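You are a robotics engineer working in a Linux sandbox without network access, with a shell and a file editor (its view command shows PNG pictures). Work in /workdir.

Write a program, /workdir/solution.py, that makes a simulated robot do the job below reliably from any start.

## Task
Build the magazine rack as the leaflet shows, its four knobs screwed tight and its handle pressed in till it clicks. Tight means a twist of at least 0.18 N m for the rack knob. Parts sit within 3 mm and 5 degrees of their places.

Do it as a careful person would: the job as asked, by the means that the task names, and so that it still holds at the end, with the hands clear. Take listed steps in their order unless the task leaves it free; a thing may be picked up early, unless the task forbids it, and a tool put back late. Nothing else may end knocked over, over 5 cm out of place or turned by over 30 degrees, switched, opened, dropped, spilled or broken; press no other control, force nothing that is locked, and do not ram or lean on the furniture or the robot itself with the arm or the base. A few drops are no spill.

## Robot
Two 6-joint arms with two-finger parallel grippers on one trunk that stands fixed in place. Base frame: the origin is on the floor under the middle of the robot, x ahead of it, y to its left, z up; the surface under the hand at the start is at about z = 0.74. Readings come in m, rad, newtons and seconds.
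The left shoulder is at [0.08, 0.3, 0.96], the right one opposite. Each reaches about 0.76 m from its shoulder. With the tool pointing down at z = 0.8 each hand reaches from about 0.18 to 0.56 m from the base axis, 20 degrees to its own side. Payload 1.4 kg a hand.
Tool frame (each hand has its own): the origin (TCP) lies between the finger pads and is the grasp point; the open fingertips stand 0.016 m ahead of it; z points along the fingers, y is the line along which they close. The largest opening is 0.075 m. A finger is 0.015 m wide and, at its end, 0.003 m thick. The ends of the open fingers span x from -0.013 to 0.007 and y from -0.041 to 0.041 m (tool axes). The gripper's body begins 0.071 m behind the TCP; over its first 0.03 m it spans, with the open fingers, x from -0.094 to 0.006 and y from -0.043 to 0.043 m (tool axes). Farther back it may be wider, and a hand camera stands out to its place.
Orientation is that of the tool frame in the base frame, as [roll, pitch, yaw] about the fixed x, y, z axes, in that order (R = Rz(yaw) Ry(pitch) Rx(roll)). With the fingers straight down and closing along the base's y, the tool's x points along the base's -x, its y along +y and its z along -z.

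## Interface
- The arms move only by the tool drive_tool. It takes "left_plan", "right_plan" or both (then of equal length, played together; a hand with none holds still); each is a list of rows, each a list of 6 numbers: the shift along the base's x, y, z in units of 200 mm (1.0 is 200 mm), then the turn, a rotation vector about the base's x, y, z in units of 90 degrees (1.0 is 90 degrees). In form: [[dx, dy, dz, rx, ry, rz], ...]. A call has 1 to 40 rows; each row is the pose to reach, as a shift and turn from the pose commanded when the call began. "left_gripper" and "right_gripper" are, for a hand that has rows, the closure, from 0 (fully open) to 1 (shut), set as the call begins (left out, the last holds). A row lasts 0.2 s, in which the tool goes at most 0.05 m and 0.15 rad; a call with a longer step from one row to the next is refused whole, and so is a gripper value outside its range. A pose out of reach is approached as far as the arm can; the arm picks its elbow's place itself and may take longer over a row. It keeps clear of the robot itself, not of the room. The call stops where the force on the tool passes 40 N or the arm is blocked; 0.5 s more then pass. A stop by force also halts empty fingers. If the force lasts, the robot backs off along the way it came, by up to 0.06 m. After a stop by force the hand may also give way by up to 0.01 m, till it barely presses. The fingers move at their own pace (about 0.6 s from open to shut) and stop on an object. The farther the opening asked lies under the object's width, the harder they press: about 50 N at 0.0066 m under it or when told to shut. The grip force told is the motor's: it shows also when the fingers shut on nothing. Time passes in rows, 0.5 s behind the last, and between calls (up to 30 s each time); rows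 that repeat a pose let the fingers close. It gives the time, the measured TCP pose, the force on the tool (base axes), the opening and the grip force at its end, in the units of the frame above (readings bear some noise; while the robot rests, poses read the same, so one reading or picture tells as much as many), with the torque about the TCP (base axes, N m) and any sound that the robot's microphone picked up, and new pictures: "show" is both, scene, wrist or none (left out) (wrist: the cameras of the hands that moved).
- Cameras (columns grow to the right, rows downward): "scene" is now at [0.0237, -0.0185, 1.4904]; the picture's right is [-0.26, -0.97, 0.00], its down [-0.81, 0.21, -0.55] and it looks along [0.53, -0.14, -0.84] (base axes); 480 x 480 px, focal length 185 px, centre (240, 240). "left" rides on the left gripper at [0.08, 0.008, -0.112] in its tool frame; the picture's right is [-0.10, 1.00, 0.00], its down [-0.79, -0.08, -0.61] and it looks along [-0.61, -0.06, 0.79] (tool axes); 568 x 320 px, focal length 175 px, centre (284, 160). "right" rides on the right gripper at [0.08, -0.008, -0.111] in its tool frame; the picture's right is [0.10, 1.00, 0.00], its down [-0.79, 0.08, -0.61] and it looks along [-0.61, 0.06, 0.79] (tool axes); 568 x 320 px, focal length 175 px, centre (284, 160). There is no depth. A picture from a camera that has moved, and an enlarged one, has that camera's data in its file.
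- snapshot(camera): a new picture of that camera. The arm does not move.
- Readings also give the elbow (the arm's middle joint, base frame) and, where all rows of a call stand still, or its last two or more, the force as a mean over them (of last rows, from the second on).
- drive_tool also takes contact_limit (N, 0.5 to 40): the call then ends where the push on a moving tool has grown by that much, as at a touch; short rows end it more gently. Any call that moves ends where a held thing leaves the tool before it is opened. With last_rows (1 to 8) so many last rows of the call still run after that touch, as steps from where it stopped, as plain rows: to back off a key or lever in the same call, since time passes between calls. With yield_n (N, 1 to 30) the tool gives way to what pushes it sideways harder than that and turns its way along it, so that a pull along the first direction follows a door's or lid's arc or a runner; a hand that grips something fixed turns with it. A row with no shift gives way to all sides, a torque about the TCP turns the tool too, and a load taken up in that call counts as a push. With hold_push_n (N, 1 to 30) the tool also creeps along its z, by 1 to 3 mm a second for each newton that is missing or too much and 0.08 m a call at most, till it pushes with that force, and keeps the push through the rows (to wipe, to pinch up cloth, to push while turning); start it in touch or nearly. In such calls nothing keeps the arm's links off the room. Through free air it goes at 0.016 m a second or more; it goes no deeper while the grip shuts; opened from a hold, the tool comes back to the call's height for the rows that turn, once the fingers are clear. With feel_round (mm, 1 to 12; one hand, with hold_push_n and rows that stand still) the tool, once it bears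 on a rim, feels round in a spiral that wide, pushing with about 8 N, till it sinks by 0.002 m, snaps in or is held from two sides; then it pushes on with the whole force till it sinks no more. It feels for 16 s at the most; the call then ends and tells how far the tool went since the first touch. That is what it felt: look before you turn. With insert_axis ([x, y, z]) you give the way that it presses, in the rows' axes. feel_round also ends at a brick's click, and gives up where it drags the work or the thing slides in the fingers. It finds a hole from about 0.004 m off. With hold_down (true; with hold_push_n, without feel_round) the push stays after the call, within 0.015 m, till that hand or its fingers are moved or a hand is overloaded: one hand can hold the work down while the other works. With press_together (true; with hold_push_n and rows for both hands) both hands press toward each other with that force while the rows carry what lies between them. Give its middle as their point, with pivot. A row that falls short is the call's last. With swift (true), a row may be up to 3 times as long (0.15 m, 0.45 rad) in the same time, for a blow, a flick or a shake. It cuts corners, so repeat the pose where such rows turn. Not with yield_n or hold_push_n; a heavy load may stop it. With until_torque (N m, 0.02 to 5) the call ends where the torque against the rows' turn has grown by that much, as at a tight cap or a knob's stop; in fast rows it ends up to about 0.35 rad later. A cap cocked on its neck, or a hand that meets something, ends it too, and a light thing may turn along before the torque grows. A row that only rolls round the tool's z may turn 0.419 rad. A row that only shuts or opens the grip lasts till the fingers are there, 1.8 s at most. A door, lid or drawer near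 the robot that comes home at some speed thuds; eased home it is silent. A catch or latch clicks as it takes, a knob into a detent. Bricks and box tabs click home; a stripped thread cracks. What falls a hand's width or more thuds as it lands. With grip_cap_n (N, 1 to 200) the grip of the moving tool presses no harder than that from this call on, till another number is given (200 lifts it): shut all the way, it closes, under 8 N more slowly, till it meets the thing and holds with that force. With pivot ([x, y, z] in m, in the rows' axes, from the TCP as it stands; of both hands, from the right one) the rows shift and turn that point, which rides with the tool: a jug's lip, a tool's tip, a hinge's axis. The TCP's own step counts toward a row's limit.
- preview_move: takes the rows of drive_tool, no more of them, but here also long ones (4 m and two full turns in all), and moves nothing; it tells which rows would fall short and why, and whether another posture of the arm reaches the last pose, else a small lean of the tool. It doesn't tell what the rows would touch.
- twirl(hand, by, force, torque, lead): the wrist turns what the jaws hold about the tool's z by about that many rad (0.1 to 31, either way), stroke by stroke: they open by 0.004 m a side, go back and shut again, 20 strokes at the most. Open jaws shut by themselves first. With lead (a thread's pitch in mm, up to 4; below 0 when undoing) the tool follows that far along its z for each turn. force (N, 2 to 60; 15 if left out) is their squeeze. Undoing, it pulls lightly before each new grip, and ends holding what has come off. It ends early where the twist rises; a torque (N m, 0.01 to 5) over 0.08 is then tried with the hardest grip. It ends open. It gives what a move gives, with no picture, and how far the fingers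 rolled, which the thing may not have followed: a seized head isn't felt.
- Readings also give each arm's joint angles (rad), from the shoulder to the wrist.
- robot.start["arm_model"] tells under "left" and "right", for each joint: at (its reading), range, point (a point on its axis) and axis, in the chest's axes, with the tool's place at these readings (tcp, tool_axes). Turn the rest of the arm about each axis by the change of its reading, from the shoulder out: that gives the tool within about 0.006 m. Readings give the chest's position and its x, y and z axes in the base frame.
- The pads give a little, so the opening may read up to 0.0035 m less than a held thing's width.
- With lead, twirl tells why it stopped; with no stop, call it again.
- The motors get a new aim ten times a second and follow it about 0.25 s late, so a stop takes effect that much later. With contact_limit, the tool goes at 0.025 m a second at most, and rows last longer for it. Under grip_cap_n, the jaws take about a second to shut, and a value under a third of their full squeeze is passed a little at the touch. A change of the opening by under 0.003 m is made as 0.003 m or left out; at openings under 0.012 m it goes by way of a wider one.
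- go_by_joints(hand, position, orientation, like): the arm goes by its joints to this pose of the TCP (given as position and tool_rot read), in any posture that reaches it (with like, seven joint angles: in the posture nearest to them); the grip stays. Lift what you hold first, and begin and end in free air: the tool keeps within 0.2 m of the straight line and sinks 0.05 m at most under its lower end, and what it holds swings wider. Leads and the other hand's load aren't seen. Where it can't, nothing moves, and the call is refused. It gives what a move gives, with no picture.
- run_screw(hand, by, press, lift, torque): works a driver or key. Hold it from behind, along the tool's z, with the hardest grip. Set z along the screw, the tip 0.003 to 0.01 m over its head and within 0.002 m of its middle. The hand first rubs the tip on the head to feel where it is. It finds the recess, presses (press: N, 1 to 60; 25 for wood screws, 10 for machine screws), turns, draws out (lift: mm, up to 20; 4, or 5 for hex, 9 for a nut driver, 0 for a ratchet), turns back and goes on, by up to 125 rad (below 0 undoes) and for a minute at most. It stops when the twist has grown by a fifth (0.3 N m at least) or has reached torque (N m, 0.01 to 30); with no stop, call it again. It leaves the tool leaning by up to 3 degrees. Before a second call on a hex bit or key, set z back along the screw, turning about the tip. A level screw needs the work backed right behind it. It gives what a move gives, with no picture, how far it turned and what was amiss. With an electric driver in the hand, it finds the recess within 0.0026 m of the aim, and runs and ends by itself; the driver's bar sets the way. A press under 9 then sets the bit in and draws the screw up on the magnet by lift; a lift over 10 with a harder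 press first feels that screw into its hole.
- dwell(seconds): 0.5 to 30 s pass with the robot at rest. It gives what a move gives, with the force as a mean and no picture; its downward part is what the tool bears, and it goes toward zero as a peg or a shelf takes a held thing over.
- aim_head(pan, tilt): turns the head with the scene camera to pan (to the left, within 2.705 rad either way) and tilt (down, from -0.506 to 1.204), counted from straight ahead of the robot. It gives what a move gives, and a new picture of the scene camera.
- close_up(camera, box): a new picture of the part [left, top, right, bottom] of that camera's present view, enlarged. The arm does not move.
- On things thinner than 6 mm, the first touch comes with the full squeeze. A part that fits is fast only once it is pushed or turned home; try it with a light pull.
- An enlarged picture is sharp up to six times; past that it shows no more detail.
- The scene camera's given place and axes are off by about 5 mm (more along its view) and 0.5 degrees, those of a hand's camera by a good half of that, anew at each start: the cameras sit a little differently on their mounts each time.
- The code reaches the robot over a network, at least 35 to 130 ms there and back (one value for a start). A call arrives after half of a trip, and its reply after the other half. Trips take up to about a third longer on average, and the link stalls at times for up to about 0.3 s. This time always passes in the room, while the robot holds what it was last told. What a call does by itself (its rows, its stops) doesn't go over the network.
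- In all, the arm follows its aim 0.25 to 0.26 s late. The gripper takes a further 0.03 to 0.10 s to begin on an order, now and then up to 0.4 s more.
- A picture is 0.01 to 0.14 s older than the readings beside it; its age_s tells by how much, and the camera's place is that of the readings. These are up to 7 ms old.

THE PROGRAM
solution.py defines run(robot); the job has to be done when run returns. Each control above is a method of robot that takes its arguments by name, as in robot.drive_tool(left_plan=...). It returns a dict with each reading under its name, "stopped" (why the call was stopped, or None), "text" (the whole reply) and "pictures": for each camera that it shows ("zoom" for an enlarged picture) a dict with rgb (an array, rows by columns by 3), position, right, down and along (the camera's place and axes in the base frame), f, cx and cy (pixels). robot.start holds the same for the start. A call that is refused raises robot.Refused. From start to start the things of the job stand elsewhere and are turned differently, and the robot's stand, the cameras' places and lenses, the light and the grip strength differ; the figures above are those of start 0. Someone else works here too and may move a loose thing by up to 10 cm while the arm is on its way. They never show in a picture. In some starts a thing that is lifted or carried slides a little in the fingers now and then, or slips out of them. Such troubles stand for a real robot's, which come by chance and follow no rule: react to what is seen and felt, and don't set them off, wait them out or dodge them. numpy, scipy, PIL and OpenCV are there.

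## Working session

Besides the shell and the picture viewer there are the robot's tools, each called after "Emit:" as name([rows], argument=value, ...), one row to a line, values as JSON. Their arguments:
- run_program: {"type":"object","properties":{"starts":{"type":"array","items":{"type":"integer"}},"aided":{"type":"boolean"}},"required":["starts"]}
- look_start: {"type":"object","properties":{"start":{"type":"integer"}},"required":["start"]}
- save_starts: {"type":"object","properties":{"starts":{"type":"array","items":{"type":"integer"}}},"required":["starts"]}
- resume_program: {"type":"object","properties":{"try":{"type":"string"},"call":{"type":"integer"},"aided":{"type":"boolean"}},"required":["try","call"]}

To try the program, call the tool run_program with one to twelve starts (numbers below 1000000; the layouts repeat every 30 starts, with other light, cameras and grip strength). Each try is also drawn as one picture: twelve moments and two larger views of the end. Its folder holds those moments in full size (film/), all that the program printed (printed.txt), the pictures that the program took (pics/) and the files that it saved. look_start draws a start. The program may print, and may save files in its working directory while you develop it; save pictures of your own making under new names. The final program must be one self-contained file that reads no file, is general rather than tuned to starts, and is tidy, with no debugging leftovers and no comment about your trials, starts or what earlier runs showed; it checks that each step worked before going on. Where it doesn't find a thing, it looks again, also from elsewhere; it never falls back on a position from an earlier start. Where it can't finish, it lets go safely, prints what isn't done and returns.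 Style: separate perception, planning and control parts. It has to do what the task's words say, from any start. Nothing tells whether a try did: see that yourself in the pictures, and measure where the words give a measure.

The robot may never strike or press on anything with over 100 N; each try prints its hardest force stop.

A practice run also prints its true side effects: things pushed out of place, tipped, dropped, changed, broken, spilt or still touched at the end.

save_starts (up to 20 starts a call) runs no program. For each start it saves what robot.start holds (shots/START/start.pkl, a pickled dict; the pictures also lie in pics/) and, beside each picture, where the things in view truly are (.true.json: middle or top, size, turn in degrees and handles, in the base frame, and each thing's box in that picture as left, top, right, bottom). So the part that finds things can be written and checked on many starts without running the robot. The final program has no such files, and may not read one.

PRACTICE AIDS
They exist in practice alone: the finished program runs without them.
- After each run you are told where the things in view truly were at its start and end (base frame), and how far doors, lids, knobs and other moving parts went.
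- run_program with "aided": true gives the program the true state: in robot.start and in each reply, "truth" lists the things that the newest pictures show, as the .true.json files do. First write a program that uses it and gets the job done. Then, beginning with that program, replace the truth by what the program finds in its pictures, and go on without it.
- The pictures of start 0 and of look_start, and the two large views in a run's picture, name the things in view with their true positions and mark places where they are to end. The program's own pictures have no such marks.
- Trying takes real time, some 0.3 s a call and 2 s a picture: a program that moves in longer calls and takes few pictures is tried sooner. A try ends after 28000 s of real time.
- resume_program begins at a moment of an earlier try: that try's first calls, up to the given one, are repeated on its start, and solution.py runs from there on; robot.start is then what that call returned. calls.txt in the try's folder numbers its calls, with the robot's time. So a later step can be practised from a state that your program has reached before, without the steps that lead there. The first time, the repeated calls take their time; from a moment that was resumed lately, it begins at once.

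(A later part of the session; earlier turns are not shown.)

```bash
cd /workdir && ls && wc -l src/*.py && cat build.py && cat exp/all.py && cat src/p1_model.py
```

```text
bak
build.py
dev.py
devwrap.py
ed.py
exp
kin.py
lay.py
layouts.py
lg.sh
mont.py
pics
py
runs
shots
sm.sh
solution.py
src
start0
v.py
  451 src/p1_model.py
  289 src/p2_fit.py
  316 src/p3_map.py
  423 src/p4_plan.py
  143 src/p5_control.py
  366 src/p6_job.py
 1988 total
"""build.py            -> final solution.py
   build.py exp/x.py [state.pkl] -> development build with main(builder) from exp/x.py"""
import glob, sys, os
s=''.join(open(f).read() for f in sorted(glob.glob('/workdir/src/p*.py')))
if len(sys.argv)>1:
    s+=open('/workdir/devwrap.py').read()+f"\nRESUME={os.path.abspath(sys.argv[2]) if len(sys.argv)>2 else None!r}\n"+open(sys.argv[1]).read()
compile(s,'solution.py','exec'); open('/workdir/solution.py','w').write(s)
def main(b):
    b.build(); b.eyes.view(b.eyes.scene); CHECK(b)
"""Builds the magazine rack: base, eight spindles, two rails, four knobs, handle.

The file has five parts:
  MODELS      shapes of the parts and of the hands, and the arms' kinematics
  PERCEPTION  finds the things by colour and fits their outlines in the pictures
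  PLANNING    chooses grips, places and paths that are in reach and clear
  CONTROL     drives the arms, correcting their readings by what the cameras show
  JOB         the leaflet's steps, each checked before the next

Poses are 4 x 4 matrices, twists are (shift, rotation vector), units are m, rad and N.
"""
import itertools
from dataclasses import dataclass

import cv2
import numpy as np
from scipy.sparse.csgraph import dijkstra
from scipy.spatial import ConvexHull
from scipy.spatial.distance import cdist
from scipy.spatial.transform import Rotation

# =============================================================================
# MODELS
# =============================================================================

MM = 0.001
DEG = np.pi / 180
UP = np.array([0.0, 0.0, 1.0])
TABLE_Z = 0.74


class Trouble(Exception):
    """A step did not work; it may be tried again."""


class NoPlan(Trouble):
    """Nothing that the hands could do is in reach and clear."""


def shift(x=0.0, y=0.0, z=0.0):
    pose = np.eye(4)
    pose[:3, 3] = x, y, z
    return pose


def turn(x=0.0, y=0.0, z=0.0):
    pose = np.eye(4)
    pose[:3, :3] = cv2.Rodrigues(np.array([x, y, z], float))[0]
    return pose


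def inverse(pose):
    return np.linalg.inv(pose)


def apply(pose, points):
    return np.asarray(points, float) @ pose[:3, :3].T + pose[:3, 3]


def from_twist(twist):
    return shift(*twist[:3]) @ turn(*twist[3:])


def to_twist(pose):
    return np.r_[pose[:3, 3], Rotation.from_matrix(pose[:3, :3]).as_rotvec()]


def difference(start, end):
    """The shift and turn, in base axes, that lead from one pose to another."""
    return np.r_[end[:3, 3] - start[:3, 3], to_twist(end @ inverse(start))[3:]]


def displaced(pose, twist):
    """The pose shifted and turned about its own origin, in base axes."""
    return shift(*(pose[:3, 3] + twist[:3])) @ turn(*twist[3:]) @ shift(*-pose[:3, 3]) @ pose


def on_table(x, y, yaw=0.0):
    return shift(x, y, TABLE_Z) @ turn(z=yaw)


def yaw_of(pose):
    return np.arctan2(pose[1, 0], pose[0, 0])


def lean_of(pose):
    return np.arccos(np.clip(pose[2, 2], -1, 1))


def wrap(angle, period=2 * np.pi):
    return (angle + period / 2) % period - period / 2


def norm(vectors):
    return np.linalg.norm(vectors, axis=-1)


def unit(vectors):
    return vectors / np.maximum(norm(vectors), 1e-12)[..., None]


class Solid:
    """A convex piece of one material."""

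    def __init__(self, corners, material):
        self.corners = np.asarray(corners, float)
        self.material = material
        hull = ConvexHull(self.corners)
        faces = hull.equations
        self.planes = np.unique(faces.round(7) + 0.0, axis=0)
        points, steps, owners, sides = [], [], [], []
        for i, neighbours in enumerate(hull.neighbors):
            for k, j in enumerate(neighbours):
                if j > i and faces[i, :3] @ faces[j, :3] < 0.9999:
                    a, b = self.corners[np.delete(hull.simplices[i], k)]
                    count = int(np.ceil(norm(b - a) / (1.5 * MM)))
                    points.append(a + np.outer(np.arange(count) + 0.5, b - a) / count)
                    steps.append(np.tile((b - a) / count, (count, 1)))
                    owners.append(np.full(count, len(sides)))
                    sides.append([faces[i], faces[j]])
        self.edge_points, self.edge_steps = np.vstack(points), np.vstack(steps)
        self.edge_owners, self.edge_sides = np.concatenate(owners), np.array(sides)
        self.middle = self.corners.mean(0)

    def outline(self, eye):
        """Points on the silhouette seen from the eye, and the steps between them."""
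        facing = self.edge_sides @ np.r_[eye, 1] > 0
        chosen = (facing[:, 0] != facing[:, 1])[self.edge_owners]
        return self.edge_points[chosen], self.edge_steps[chosen]

    def depths(self, eye, rays):
        """How far along each ray the solid begins; infinite where it is missed."""
        slope = rays @ self.planes[:, :3].T + 1e-12
        crossing = -(self.planes @ np.r_[eye, 1]) / slope
        near = np.where(slope < 0, crossing, -np.inf).max(1)
        far = np.where(slope > 0, crossing, np.inf).min(1)
        return np.where((near < far) & (near > 0), near, np.inf)


GREEN, WALNUT, BEECH, BRASS, BLUE, BLACK, HOLE, WHITE, UNKNOWN = range(9)


def block(low, high, material):
    return Solid(list(itertools.product(*zip(low, high))), material)


def lathe(profile, material, pose=np.eye(4), facets=20):
    """A body of revolution about z from (height, radius) pairs."""
    angles = np.arange(facets) * 2 * np.pi / facets
    return Solid(apply(pose, [(r * np.cos(a), r * np.sin(a), z) for z, r in profile for a in angles]), material)


def rod(start, end, radius, material, facets=20):
    along = np.subtract(end, start)
    axis = unit(np.cross(UP, along)) * np.arccos(unit(along)[2])
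    return lathe([(0, radius), (norm(along), radius)], material, shift(*start) @ turn(*axis), facets)


def hole(x, y, z, radius):
    return rod((x, y, z), (x, y, z + 0.05 * MM), radius, HOLE)


def slab(size, material, foot=0.0):
    return block((-size[0] / 2, -size[1] / 2, foot), (size[0] / 2, size[1] / 2, size[2]), material)


def beads_along(start, end, radius):
    """Spheres (x, y, z, radius) that stand for a rod when paths are checked."""
    count = int(norm(np.subtract(end, start)) / (10 * MM)) + 2
    return np.c_[np.linspace(start, end, count), np.full(count, radius)]


def beads_over(size):
    """Spheres that stand for the top of a slab."""
    radius = 10 * MM
    xs, ys = (np.linspace(radius - s / 2, s / 2 - radius, int(s / (15 * MM)) + 1) for s in size[:2])
    return np.array([(x, y, size[2] - radius - MM, radius + MM) for x in xs for y in ys])


class Shape:
    """Solids for the cameras, beads for path checks, and the footprint on the table."""

    def __init__(self, solids, beads=(), size=None):
        self.solids = list(solids)
        self.beads = np.vstack([np.zeros((0, 4)), *beads])
        self.size = size


class Body:
    """A frame, with or without a shape, that may ride on another."""

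    def __init__(self, name, shape=None, pose=np.eye(4), parent=None):
        self.name, self.shape, self.local, self.parent = name, shape, pose, parent

    @property
    def pose(self):
        return self.local if self.parent is None else self.parent.pose @ self.local

    @property
    def place(self):
        return self.pose[:3, 3]

    @property
    def root(self):
        return self if self.parent is None else self.parent.root

    def put(self, pose, parent=None):
        self.local = pose if parent is None else inverse(parent.pose) @ pose
        self.parent = parent

    def rides_on(self, other):
        return self is other or (self.parent is not None and self.parent.rides_on(other))

    def beads(self, pose=None):
        beads = self.shape.beads
        return np.c_[apply(self.pose if pose is None else pose, beads[:, :3]), beads[:, 3]]


# ---- The kit. Each part has its origin under its middle and x along its length.

BASE_SIZE = (0.310, 0.156, 0.0233)
RAIL_SIZE = (0.304, 0.024, 0.020)
TRAY_SIZE = (0.194, 0.110, 0.032)
STAND_SIZE = (0.260, 0.060, 0.046)
KNOB_SIZE = (0.026, 0.026, 0.022)
ROW_Y, POST_X, LEG_X = 0.058, 0.135, 0.110
POST_TOP, RAIL_TOP, STUD_TOP, POST_WIDTH = 0.137, 0.157, 0.166, 0.016
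SPINDLE_LENGTH, SPINDLE_WIDTH = 0.140, 0.012
GRIP_HEIGHT, GRIP_WIDTH = 0.220, 0.022
POSTS = [(x, y) for x in (-POST_X, POST_X) for y in (-ROW_Y, ROW_Y)]
SPINDLE_HOLES = [(x, y) for y in (-ROW_Y, ROW_Y) for x in (-0.081, -0.027, 0.027, 0.081)]
TRAY_HOLES = [(x, y) for x in (-0.072, -0.024, 0.024, 0.072) for y in (-0.030, 0.030)]
HOLE_FLOOR, TRAY_FLOOR, STAND_FLOOR = 0.008, 0.007, 0.006


def base_shape():
    top = BASE_SIZE[2]
    solids, beads = [slab(BASE_SIZE, WALNUT, 1 * MM)], [beads_over(BASE_SIZE)]
    solids += [hole(x, y, top, 6.0 * MM) for x, y in SPINDLE_HOLES]
    solids += [hole(x, 0, top, 5.0 * MM) for x in (-LEG_X, LEG_X)]
    for x, y in POSTS:
        stud = [(POST_TOP, 3 * MM), (STUD_TOP - 3 * MM, 3 * MM), (STUD_TOP, 1.5 * MM)]
        solids += [rod((x, y, top), (x, y, POST_TOP), POST_WIDTH / 2, WALNUT), lathe(stud, BRASS, shift(x, y), 12)]
        beads += [beads_along((x, y, top), (x, y, POST_TOP - 4 * MM), POST_WIDTH / 2),
                  beads_along((x, y, POST_TOP), (x, y, STUD_TOP - 3 * MM), 3 * MM)]
    return Shape(solids, beads, BASE_SIZE)


def handle_shape():
    radius, bend, half_grip = 5 * MM, 0.030, 0.055
    ends = (-half_grip, 0, GRIP_HEIGHT), (half_grip, 0, GRIP_HEIGHT)
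    solids, beads = [rod(*ends, GRIP_WIDTH / 2, WALNUT)], [beads_along(*ends, GRIP_WIDTH / 2)]
    for side in (-1, 1):
        arc = [(side * (LEG_X - bend + bend * np.cos(a)), 0, GRIP_HEIGHT - bend + bend * np.sin(a))
               for a in np.linspace(0, np.pi / 2, 5)]
        line = [(side * LEG_X, 0, 0), *arc, (side * half_grip, 0, GRIP_HEIGHT)]
        solids += [rod(a, b, radius, BRASS, 16) for a, b in zip(line, line[1:])]
        line[0] = (side * LEG_X, 0, radius)
        beads += [beads_along(a, b, radius) for a, b in zip(line, line[1:])]
    return Shape(solids, beads, (2 * (LEG_X + radius), GRIP_WIDTH, GRIP_HEIGHT + GRIP_WIDTH / 2))


BASE = base_shape()
HANDLE = handle_shape()
RAIL = Shape([slab(RAIL_SIZE, WALNUT)] + [hole(x, 0, RAIL_SIZE[2], 3.4 * MM) for x in (-POST_X, POST_X)],
             [beads_over(RAIL_SIZE)], RAIL_SIZE)
TRAY = Shape([slab(TRAY_SIZE, BLUE)], [beads_over(TRAY_SIZE)], TRAY_SIZE)
STAND = Shape([slab(STAND_SIZE, BLUE)], [beads_over(STAND_SIZE)], STAND_SIZE)
SPINDLE = Shape([lathe(np.array([(0, 4), (3.5, 6), (136.5, 6), (140, 4)]) * MM, BEECH)],
                [beads_along((0, 0, 6 * MM), (0, 0, SPINDLE_LENGTH - 6 * MM), 6 * MM)],
                (SPINDLE_WIDTH, SPINDLE_WIDTH, SPINDLE_LENGTH))
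KNOB = Shape([lathe(np.array([(0, 12), (3, 13.2), (16, 13.2), (22, 10)]) * MM, BRASS)],
             [[(0, 0, 10 * MM, 14 * MM)]], KNOB_SIZE)

# Where the parts go, in the base's frame. With its x to the robot's left, the far row comes first.
SEATS = {SPINDLE: [shift(x, y, HOLE_FLOOR) for x, y in SPINDLE_HOLES],
         RAIL: [shift(0, y, POST_TOP) for y in (-ROW_Y, ROW_Y)],
         KNOB: [shift(x, y, RAIL_TOP) for x, y in POSTS],
         HANDLE: [shift(z=HOLE_FLOOR)]}

# ---- The hand, in its tool frame.

MAX_OPENING = 0.075
FINGERTIP = 0.016
# Cuts through a finger: z, the x of its far edge and its thickness; the near edge is straight.
FINGER_CUTS = np.array([(16, -4.8, 2.8), (3, -16.4, 5.2), (-10.5, -25.1, 7.6), (-51, -48.5, 24.6), (-80, -66, 26)]) * MM
FINGER_EDGE = 6.4 * MM
# The housing, the wrist, the camera and the camera's bracket, by opposite corners.
HAND_BLOCKS = np.array([[(-94, -43, -101), (6, 43, -66)], [(-94, -33, -200), (-10, 33, -101)],
                        [(70, -24, -140), (106, 24, -102)], [(-10, -14, -145), (70, 14, -112)]]) * MM


def hand_shape(side):
    """What a hand hides from the cameras, without the fingers."""
    camera = np.array([90, 8 * side, -122]) * MM
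    return Shape([block(*corners, UNKNOWN) for corners in (*HAND_BLOCKS[:2], (camera - 13 * MM, camera + 13 * MM))]
                 + [rod((-0.015, 0, -0.125), camera, 5 * MM, UNKNOWN, 6)])


def finger_shape(side):
    cuts = [[(x, side * y, z) for x in (far, FINGER_EDGE) for y in (0, thick)] for z, far, thick in FINGER_CUTS]
    return Shape(Solid(a + b, BLACK) for a, b in zip(cuts, cuts[1:]))


def tool_pose(place, heading, tilt):
    """The tool leaning from straight down toward a heading; its camera is on the side it comes from."""
    return shift(*place) @ turn(z=heading) @ turn(y=np.pi - tilt)


class Kinematics:
    """One arm: yaw, shoulder, elbow, wrist pitch, wrist yaw and roll."""

    OFFSET, UPPER, FORE, CROOK, LINK = 0.020, 0.264, 0.2522, 0.240, 0.074
    WRIST = np.array([-0.042, 0.0, -0.1668])
    LOW = np.array([-2.5, -1.536, 0.35, -1.536, -1.536, -2.059])
    HIGH = np.array([2.5, 2.059, 3.054, 1.536, 1.536, 2.059])

    def __init__(self, foot):
        self.foot = np.asarray(foot, float)

    def heading_to(self, place):
        return np.arctan2(place[1] - self.foot[1], place[0] - self.foot[0])

    def joints(self, pose):
        """The joint angles for a tool pose, whatever their limits; the arm is straight where it falls short."""
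        wrist = apply(pose, self.WRIST) - self.foot
        yaw = np.arctan2(wrist[1], wrist[0])
        m = (turn(z=-yaw) @ pose)[:3, :3] * (-1, 1, -1)
        pitch, side, roll = np.arctan2(m[0, 2], m[2, 2]), -np.arcsin(np.clip(m[1, 2], -1, 1)), np.arctan2(*m[1, :2])
        out = np.hypot(*wrist[:2]) - self.OFFSET + self.LINK * np.sin(pitch)
        up = wrist[2] + self.LINK * np.cos(pitch)
        cosine = (out ** 2 + up ** 2 - self.UPPER ** 2 - self.FORE ** 2) / (2 * self.UPPER * self.FORE)
        bend = np.arccos(np.clip(cosine, -1, 1))
        shoulder = np.arctan2(out, up) - np.arctan2(self.FORE * np.sin(bend), self.UPPER + self.FORE * np.cos(bend))
        elbow = bend + self.CROOK
        return np.array([yaw, shoulder, elbow, pitch + np.pi - shoulder - elbow, side, roll])

    def margin(self, joints):
        """How far the joints stay from their limits; below zero their pose is out of reach."""
        room = np.minimum(joints - self.LOW, self.HIGH - joints)
        return (room * (1, 1, 0.4, 1, 1, 1)).min()

    def links(self, joints):
        """The frames of the upper arm, the forearm, the wrist link and the tool."""
        upper = shift(*self.foot) @ turn(z=joints[0]) @ shift(x=self.OFFSET) @ turn(y=joints[1])
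        fore = upper @ shift(z=self.UPPER) @ turn(y=joints[2] - self.CROOK)
        link = fore @ shift(z=self.FORE) @ turn(y=joints[3] + self.CROOK)
        tool = link @ shift(z=self.LINK) @ turn(x=-joints[4]) @ turn(z=-joints[5]) @ shift(*-self.WRIST)
        return upper, fore, link, tool

    def jacobian(self, joints):
        """The tool's twist, in its own axes, for each radian of each joint."""
        back = inverse(self.links(joints)[3])
        return np.array([to_twist(back @ self.links(joints + step)[3]) for step in np.eye(6) * 1e-4]).T / 1e-4


class Hand:
    """An arm as the cameras see it: the tool frame and all that moves with it."""

    LIMBS = [((0, 0, -0.04), (0, 0, 0.30), 0.04), ((-0.055, 0, 0), (-0.005, 0, 0.27), 0.036), ((0, 0, -0.04), (0, 0, 0.11), 0.045)]

    def __init__(self, side, foot):
        self.side = side
        self.kinematics = Kinematics(foot)
        self.tool = Body(side + " hand", hand_shape(np.sign(foot[1])))
        self.camera = Body(side, parent=self.tool)
        self.fingers = [Body("finger", finger_shape(sign), parent=self.tool) for sign in (-1, 1)]
        self.limbs = [Body("limb", Shape([rod(start, end, radius, UNKNOWN, 8)])) for start, end, radius in self.LIMBS]
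        self.outward = np.sign(foot[1])
        self.opening = MAX_OPENING
        self.load = None
        self.misreading = np.zeros(6)

    def margin(self, pose):
        return self.kinematics.margin(self.kinematics.joints(pose) + self.misreading)

    def set(self, pose, opening):
        self.tool.local, self.opening = pose, opening
        for finger, sign in zip(self.fingers, (-1, 1)):
            finger.local = shift(y=sign * opening / 2)
        for limb, frame in zip(self.limbs, self.kinematics.links(self.kinematics.joints(pose))):
            limb.local = frame

    def bodies(self):
        return [self.tool] + self.fingers + self.limbs

    def beads(self):
        """The arm as an obstacle to the other one."""
        line = [limb.place for limb in self.limbs] + list(apply(self.tool.pose, [Kinematics.WRIST, (-0.02, 0, -0.03)]))
        return np.vstack([beads_along(a, b, 0.055)[::3] for a, b in zip(line, line[1:])]
                         + [np.r_[self.camera.place, 0.035]])


# The front edge of the plate that the arms stand on, and the head's pole.
TRUNK_BEADS = np.vstack([beads_along((0.14, -0.42, 0.875), (0.14, 0.42, 0.875), 0.025),
                         beads_along((0, 0, 0.9), (0, 0, 1.5), 0.04)[::2]])


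class World:
    """What is known of the room. A body that has not been found is listed as missing."""

    def __init__(self, hands):
        self.hands = hands
        self.table, self.leaflet = Body("table"), Body("leaflet")
        self.base, self.tray, self.stand = Body("base", BASE), Body("spindle tray", TRAY), Body("handle stand", STAND)
        self.spindles = [Body("spindle", SPINDLE, shift(x, y, TRAY_FLOOR), self.tray) for x, y in TRAY_HOLES]
        self.rails = [Body("rail", RAIL) for _ in range(2)]
        self.knobs = [Body("knob", KNOB) for _ in POSTS]
        self.handle = Body("handle", HANDLE, shift(z=STAND_FLOOR), self.stand)
        self.kit = [self.base, self.stand, self.tray, self.handle, *self.rails, *self.spindles, *self.knobs]
        self.missing = [body for body in [self.table, self.leaflet, *self.kit] if body.parent is None]

    def known(self, body):
        return not any(body.rides_on(lost) for lost in self.missing)

    def things(self, on=None):
        """The known parts and holders, or those of them that ride on one frame."""
        return [body for body in self.kit if self.known(body) and (on is None or body.rides_on(on))]

    def seated(self, shape, seat):
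        """The part that has been put on a seat of the base, or None."""
        parts = [part for part in self.things(self.base) if part.shape is shape]
        return next((part for part in parts if norm(part.local[:2, 3] - seat[:2, 3]) < 8 * MM), None)

    def waiting(self, shape):
        """The known parts of a kind that are not yet on a seat."""
        seated = [self.seated(shape, seat) for seat in SEATS[shape]]
        return [part for part in self.things() if part.shape is shape and part not in seated]

    def free_seats(self, shape):
        return [seat for seat in SEATS[shape] if self.seated(shape, seat) is None]

    def partner(self, hand):
        return next(other for other in self.hands.values() if other is not hand)

    def lose(self, body):
        body.put(body.pose)
        self.missing.append(body)

    def scenery(self):
        fixed = [body for body in (self.table, self.leaflet) if self.known(body)]
        return self.things() + fixed + [body for hand in self.hands.values() for body in hand.bodies()]

    def obstacles(self, hand=None, but=()):
        """Beads of all that a hand has to keep clear of."""
        bodies = [b for b in self.things() if b not in but and not (hand and b.rides_on(hand.tool))]
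        bodies += [self.leaflet] * self.known(self.leaflet)
        bodies += [self.partner(hand)] if hand else []
        return np.vstack([TRUNK_BEADS] + [body.beads() for body in bodies])
```

```bash
cd /workdir && cat src/p2_fit.py
```

```text
# =============================================================================
# PERCEPTION
# =============================================================================

# Colours as log(R/G), log(B/G) and log(G), less those of the table top, scaled by their usual spread.
COLOUR_SCALE = np.array([1 / 0.05, 1 / 0.08, 1 / 0.4], np.float32)
COLOURS = COLOUR_SCALE * np.array([
    (0.00, 0.00, 0.0),  # GREEN
    (0.42, -0.02, -0.4),  # WALNUT
    (0.31, -0.12, 0.3),  # BEECH
    (0.31, -0.55, -0.1),  # BRASS
    (0.04, 0.22, -0.15),  # BLUE
    (0.15, 0.17, -0.6),  # BLACK
    (0.53, -0.12, -1.7),  # HOLE
    (0.15, 0.17, 0.5),  # WHITE
    (0.15, 0.17, 0.0),  # UNKNOWN
], np.float32)


def colour_features(rgb):
    logs = np.log(rgb + np.float32(6))
    return np.stack([logs[..., 0] - logs[..., 1], logs[..., 2] - logs[..., 1], logs[..., 1]], -1) * COLOUR_SCALE


def table_colour(rgb, usual=None):
    """The commonest green of a picture, or the usual one if it has hardly any."""
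    features = colour_features(rgb[::4, ::4]).reshape(-1, 3)
    if usual is not None and (norm(features[:, :2] - usual[:2]) < 1.2).mean() < 0.05:
        return usual
    red, blue = (features[:, :2] / COLOUR_SCALE[:2]).T
    greenness = np.minimum(-red, -blue)
    greens = features[greenness >= min(0.65 * np.percentile(greenness, 97), greenness.max())]
    return np.median(greens, 0)


def pick(image, pixels):
    """The image at an array (n, m, 2) of fractional pixels."""
    return cv2.remap(image, pixels.astype(np.float32), None, cv2.INTER_LINEAR, borderMode=cv2.BORDER_REPLICATE)


def camera_pose(picture):
    """Where the robot believes the camera of a picture to be."""
    u, _, vt = np.linalg.svd(np.array([picture["right"], picture["down"], picture["along"]]).T)
    pose = shift(*picture["position"])
    pose[:3, :3] = u @ vt
    return pose


class View:
    """A picture and the camera frame that took it."""

    def __init__(self, picture, camera, usual_balance=None):
        self.camera = camera
        self.rgb = cv2.GaussianBlur(np.asarray(picture["rgb"], np.float32), (0, 0), 0.7)
        self.reading, self.focal = camera_pose(picture), picture["f"]
        self.centre = np.array([picture["cx"], picture["cy"]]) - 0.5
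        self.size = np.array(self.rgb.shape[1::-1])
        self.balance = table_colour(self.rgb, usual_balance)

    def features(self, rgb):
        return colour_features(rgb) - self.balance

    def project(self, points):
        """Pixels and depths of points in the base frame."""
        local = apply(inverse(self.camera.pose), points)
        return local[..., :2] / np.maximum(local[..., 2:], 1e-3) * self.focal + self.centre, local[..., 2]

    def rays(self, pixels):
        """Base frame directions of unit depth through pixels."""
        return np.c_[(pixels - self.centre) / self.focal, np.ones(len(pixels))] @ self.camera.pose[:3, :3].T

    def shows(self, pixels, border=4):
        return ((pixels > border) & (pixels < self.size - 1 - border)).all(-1)

    def flow(self, points):
        """Pixels moved for each metre that points move: (n, 2, 3)."""
        pixels, depth = self.project(points)
        axes = self.camera.pose[:3, :3].T
        return (self.focal * axes[:2] - (pixels - self.centre)[:, :, None] * axes[2]) / depth[:, None, None]

    def cast(self, pixels, bodies):
        """The depth and material that the model puts at each pixel."""
        depth, material = np.full(len(pixels), np.inf), np.full(len(pixels), UNKNOWN)
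        rays = np.c_[(pixels - self.centre) / self.focal, np.ones(len(pixels))]
        for body in bodies:
            seen_from = inverse(body.pose) @ self.camera.pose
            eye, axes = seen_from[:3, 3], seen_from[:3, :3]
            for solid in body.shape.solids:
                corners = (solid.corners - eye) @ axes
                flat = corners[:, :2] / np.maximum(corners[:, 2:], 1e-6)
                near = np.flatnonzero(((rays[:, :2] >= flat.min(0)) & (rays[:, :2] <= flat.max(0))).all(1)
                                      | (corners[:, 2].min() < 0 < corners[:, 2].max()))
                if len(near):
                    hit = solid.depths(eye, rays[near] @ axes.T)
                    first = hit < depth[near]
                    depth[near[first]], material[near[first]] = hit[first], solid.material
        return depth, material


class Outline:
    """Points along the edges that some bodies should show in a view, with the colour step across each."""

    SPACING = 5.0

    def __init__(self, view, bodies, scenery):
        self.view, self.bodies = view, bodies
        rows = [np.zeros((0, 8))]
        for number, body in enumerate(bodies):
            pose = body.pose
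            eye = apply(inverse(pose), view.camera.place)
            for solid in body.shape.solids:
                local, steps = solid.outline(eye)
                inward = unit(solid.middle - local) * 1e-4
                (pixels, ahead, inside), depth = view.project(apply(pose, [local, local + steps, local + inward]))
                length = norm(ahead - pixels) * (view.shows(pixels) & (depth[0] > 0.03))
                spacing = np.clip(length.sum() / 24, self.SPACING / 2.5, 2 * self.SPACING)
                chosen = np.diff(np.r_[0, np.cumsum(length) // spacing]) > 0
                normal = unit(ahead - pixels)[:, ::-1] * (1, -1)
                normal *= np.sign(((pixels - inside) * normal).sum(1))[:, None]
                rows.append(np.c_[local, normal, depth[0], np.tile((number, solid.material), (len(local), 1))][chosen])
        rows = np.vstack(rows)
        self.local, self.normal, self.owner = rows[:, :3], rows[:, 3:5], rows[:, 6].astype(int)
        depth, own = rows[:, 5], rows[:, 7].astype(int)
        pixels = view.project(self.points())[0]
        found, material = view.cast(np.vstack([pixels - self.normal, pixels + 2.5 * self.normal]), scenery)
        (inner_depth, outer_depth), (inner, outer) = np.split(found, 2), np.split(material, 2)
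        slack = 3 * MM + 8 * depth / view.focal
        keep = (inner == own) & (outer != own) & (np.minimum(inner_depth, outer_depth) > depth - slack)
        self.local, self.normal, self.owner = self.local[keep], self.normal[keep], self.owner[keep]
        self.inner, self.outer = own[keep], outer[keep]
        self.matched = np.zeros(len(self.owner), bool)

    def points(self):
        points = np.zeros_like(self.local)
        for number, body in enumerate(self.bodies):
            points[self.owner == number] = apply(body.pose, self.local[self.owner == number])
        return points

    def motion(self, freedoms):
        """Pixels of the points, and their motion (n, 2, k) for each free parameter."""
        points = self.points()
        flow, columns = self.view.flow(points), []
        for frame, spread in freedoms.items():
            sign = np.array([int(body.rides_on(frame)) - self.view.camera.rides_on(frame) for body in self.bodies])
            axes = frame.pose[:3, :3]
            twist = np.concatenate([flow @ axes, np.cross((points - frame.place)[:, None], flow) @ axes], 2)
            columns.append(twist @ spread * sign[self.owner, None, None])
        return self.view.project(points)[0], np.concatenate(columns, 2)

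    def contrast(self, inside, outside, chosen=slice(None)):
        """Colour steps (trials, n, 3) as a share of the expected ones; before an unknown ground any step counts."""
        own = COLOURS[self.inner[chosen]]
        step = own - COLOURS[self.outer[chosen]]
        known = np.einsum("tnc,nc->tn", inside - outside, step / (step ** 2).sum(1, keepdims=True))
        return np.where(self.outer[chosen] == UNKNOWN, (norm(outside - own) - norm(inside - own)) / 3, known)

    def agreement(self, features, pixels, reach, chosen):
        """How well each trial set of pixels (trials, n, 2) lies on the expected edges."""
        offset = self.normal[chosen] * reach
        shares = self.contrast(pick(features, pixels - offset), pick(features, pixels + offset), chosen)
        return np.clip(shares, -0.3, 0.8).sum(1)

    def search(self, pixels, reach):
        """The distance along each normal to the picture's edge, and whether there is one."""
        ticks = np.arange(-2 * np.ceil(reach) - 7, 2 * np.ceil(reach) + 8) / 2
        rgb = pick(self.view.rgb, pixels[:, None] + self.normal[:, None] * ticks[:, None])
        features = self.view.features(rgb).transpose(1, 0, 2)
        hue_error = norm(features[:-8, :, :2] - COLOURS[self.inner, :2])
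        plausible = hue_error < np.where(np.isin(self.inner, (BRASS, HOLE)), 7.0, 3.5)
        score = (self.contrast(features[:-8], features[8:]) * plausible).T
        ticks, rows = ticks[4:-4], np.arange(len(pixels))
        slope = norm(rgb[:, 2:-6] - rgb[:, 6:-2])
        best = (np.minimum(score, 1.2) * np.sqrt(slope) * np.exp(-0.3 * (ticks / reach) ** 2)).argmax(1)
        peak = (slope * (abs(np.arange(len(ticks)) - best[:, None]) <= 2)).argmax(1).clip(1, len(ticks) - 2)
        before, at, after = (slope[rows, peak + k] for k in (-1, 0, 1))
        offset = ticks[peak] + 0.25 * np.clip((before - after) / np.minimum(before - 2 * at + after, -1e-6), -2, 2)
        return offset, (score[rows, best] > 0.3) & (at > 3) & (abs(offset) <= reach)


def freedom(shifts=0.0, turns=0.0):
    """How far a frame may be off, as standard deviations along and about its own axes."""
    spread = np.diag(np.r_[np.broadcast_to(shifts, 3), np.broadcast_to(turns, 3)])
    return spread[:, spread.any(0)]


def carried_over(spread, pose):
    """The spread of a frame, as that of another which has the given pose in it."""
    axes = pose[:3, :3].T
    return np.vstack([axes @ (spread[:3] + np.cross(spread[3:].T, pose[:3, 3]).T), axes @ spread[3:]])


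def sliding(body, shifts, turns):
    """The freedom of a body to slide and spin on a level surface."""
    return carried_over(freedom((shifts, shifts, 0), (0, 0, turns)), shift(*-body.place) @ body.pose)


class Fit:
    """Moves the free frames, each within its spread, till the outlines of the bodies lie on the pictures' edges."""

    EDGE_NOISE = 1.0

    def __init__(self, views, bodies, scenery, freedoms):
        self.views, self.bodies, self.scenery, self.freedoms = views, bodies, scenery, freedoms
        self.origins = {frame: frame.local for frame in freedoms}
        ends = np.cumsum([spread.shape[1] for spread in freedoms.values()])
        self.slots = {frame: slice(end - freedoms[frame].shape[1], end) for frame, end in zip(freedoms, ends)}
        self.values, self.covariance = np.zeros(ends[-1]), np.eye(ends[-1])
        self.random = np.random.default_rng(0)
        self._trace()
        for frame in freedoms:
            self._seek(frame)
        for reaches in ((5, 4), (3, 2.5, 2, 2)):
            self._trace()
            for reach in reaches:
                self._refine(reach)

    def _trace(self):
        outlines = [Outline(view, self.bodies, self.scenery) for view in self.views]
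        self.outlines = [outline for outline in outlines if len(outline.owner)]

    def _set(self, values):
        self.values = values
        for frame, spread in self.freedoms.items():
            frame.local = self.origins[frame] @ from_twist(spread @ values[self.slots[frame]])

    def _seek(self, frame):
        """Random search for one frame, from blurred pictures to sharp ones."""
        later = list(self.freedoms)[list(self.freedoms).index(frame) + 1:]
        parts = []
        for outline in self.outlines:
            pixels, motion = outline.motion({frame: self.freedoms[frame]})
            chosen = np.flatnonzero(motion.any((1, 2)))
            if len(chosen) > 5 and not any(outline.view.camera.rides_on(other) for other in later):
                chosen = chosen[::len(chosen) // 200 + 1]
                parts.append((outline, chosen, pixels[chosen], motion[chosen], outline.view.features(outline.view.rgb)))
        count = self.freedoms[frame].shape[1]
        mean, scatter = np.zeros(count), 1.3 * np.eye(count)
        for _ in range(9 if parts else 0):
            trials = mean + self.random.normal(size=(400, count)) @ scatter.T
            scores, widest = -0.5 * (trials ** 2).sum(1), 0
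            for outline, chosen, pixels, motion, features in parts:
                spread = np.sqrt(((motion @ scatter) ** 2).sum((1, 2)).mean() / 2)
                blur, widest = np.clip(0.4 * spread, 1, 8), max(widest, spread)
                moved = pixels + (motion @ trials.T).transpose(2, 0, 1)
                scores += outline.agreement(cv2.GaussianBlur(features, (0, 0), blur), moved, 1 + blur, chosen)
            best = trials[np.argsort(-scores)[:30]]
            mean = best[:15].mean(0)
            scatter = np.linalg.cholesky((best - mean).T @ (best - mean) / len(best) + 0.05 * scatter @ scatter.T)
            if widest < 2.5:
                break
        values = self.values.copy()
        values[self.slots[frame]] = mean
        self._set(values)

    def _refine(self, reach):
        """One robust least squares step toward the edges within reach."""
        slopes, offsets = [np.zeros((0, len(self.values)))], [np.zeros(0)]
        for outline in self.outlines:
            pixels, motion = outline.motion(self.freedoms)
            offset, found = outline.search(pixels, reach)
            outline.matched = found & (abs(offset) < 1.5)
            slopes.append(np.einsum("nc,nck->nk", outline.normal, motion)[found])
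            offsets.append(offset[found])
        slopes, offsets, step = np.vstack(slopes), np.concatenate(offsets), np.zeros(len(self.values))
        for scale in (reach, reach / 2, reach / 3, reach / 4):
            weighted = slopes.T / (1 + ((offsets - slopes @ step) / scale) ** 2) / self.EDGE_NOISE ** 2
            self.covariance = np.linalg.inv(weighted @ slopes + np.eye(len(step)))
            step = self.covariance @ (weighted @ offsets - self.values)
        self._set(self.values + step)

    def undo(self):
        self._set(np.zeros_like(self.values))

    def result(self, frame):
        """The twist by which a frame was moved, and its covariance."""
        spread, slot = self.freedoms[frame], self.slots[frame]
        return spread @ self.values[slot], spread @ self.covariance[slot, slot] @ spread.T

    def counts(self, bodies=None, view=None):
        """How many outline points were found in the pictures, and how many were expected."""
        numbers = [k for k, body in enumerate(self.bodies) if bodies is None or body in bodies]
        marks = [o.matched[np.isin(o.owner, numbers)] for o in self.outlines if view in (None, o.view)]
        return sum(int(m.sum()) for m in marks), sum(len(m) for m in marks)

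    def share(self, bodies=None, view=None):
        found, expected = self.counts(bodies, view)
        return found / max(expected, 12)
```

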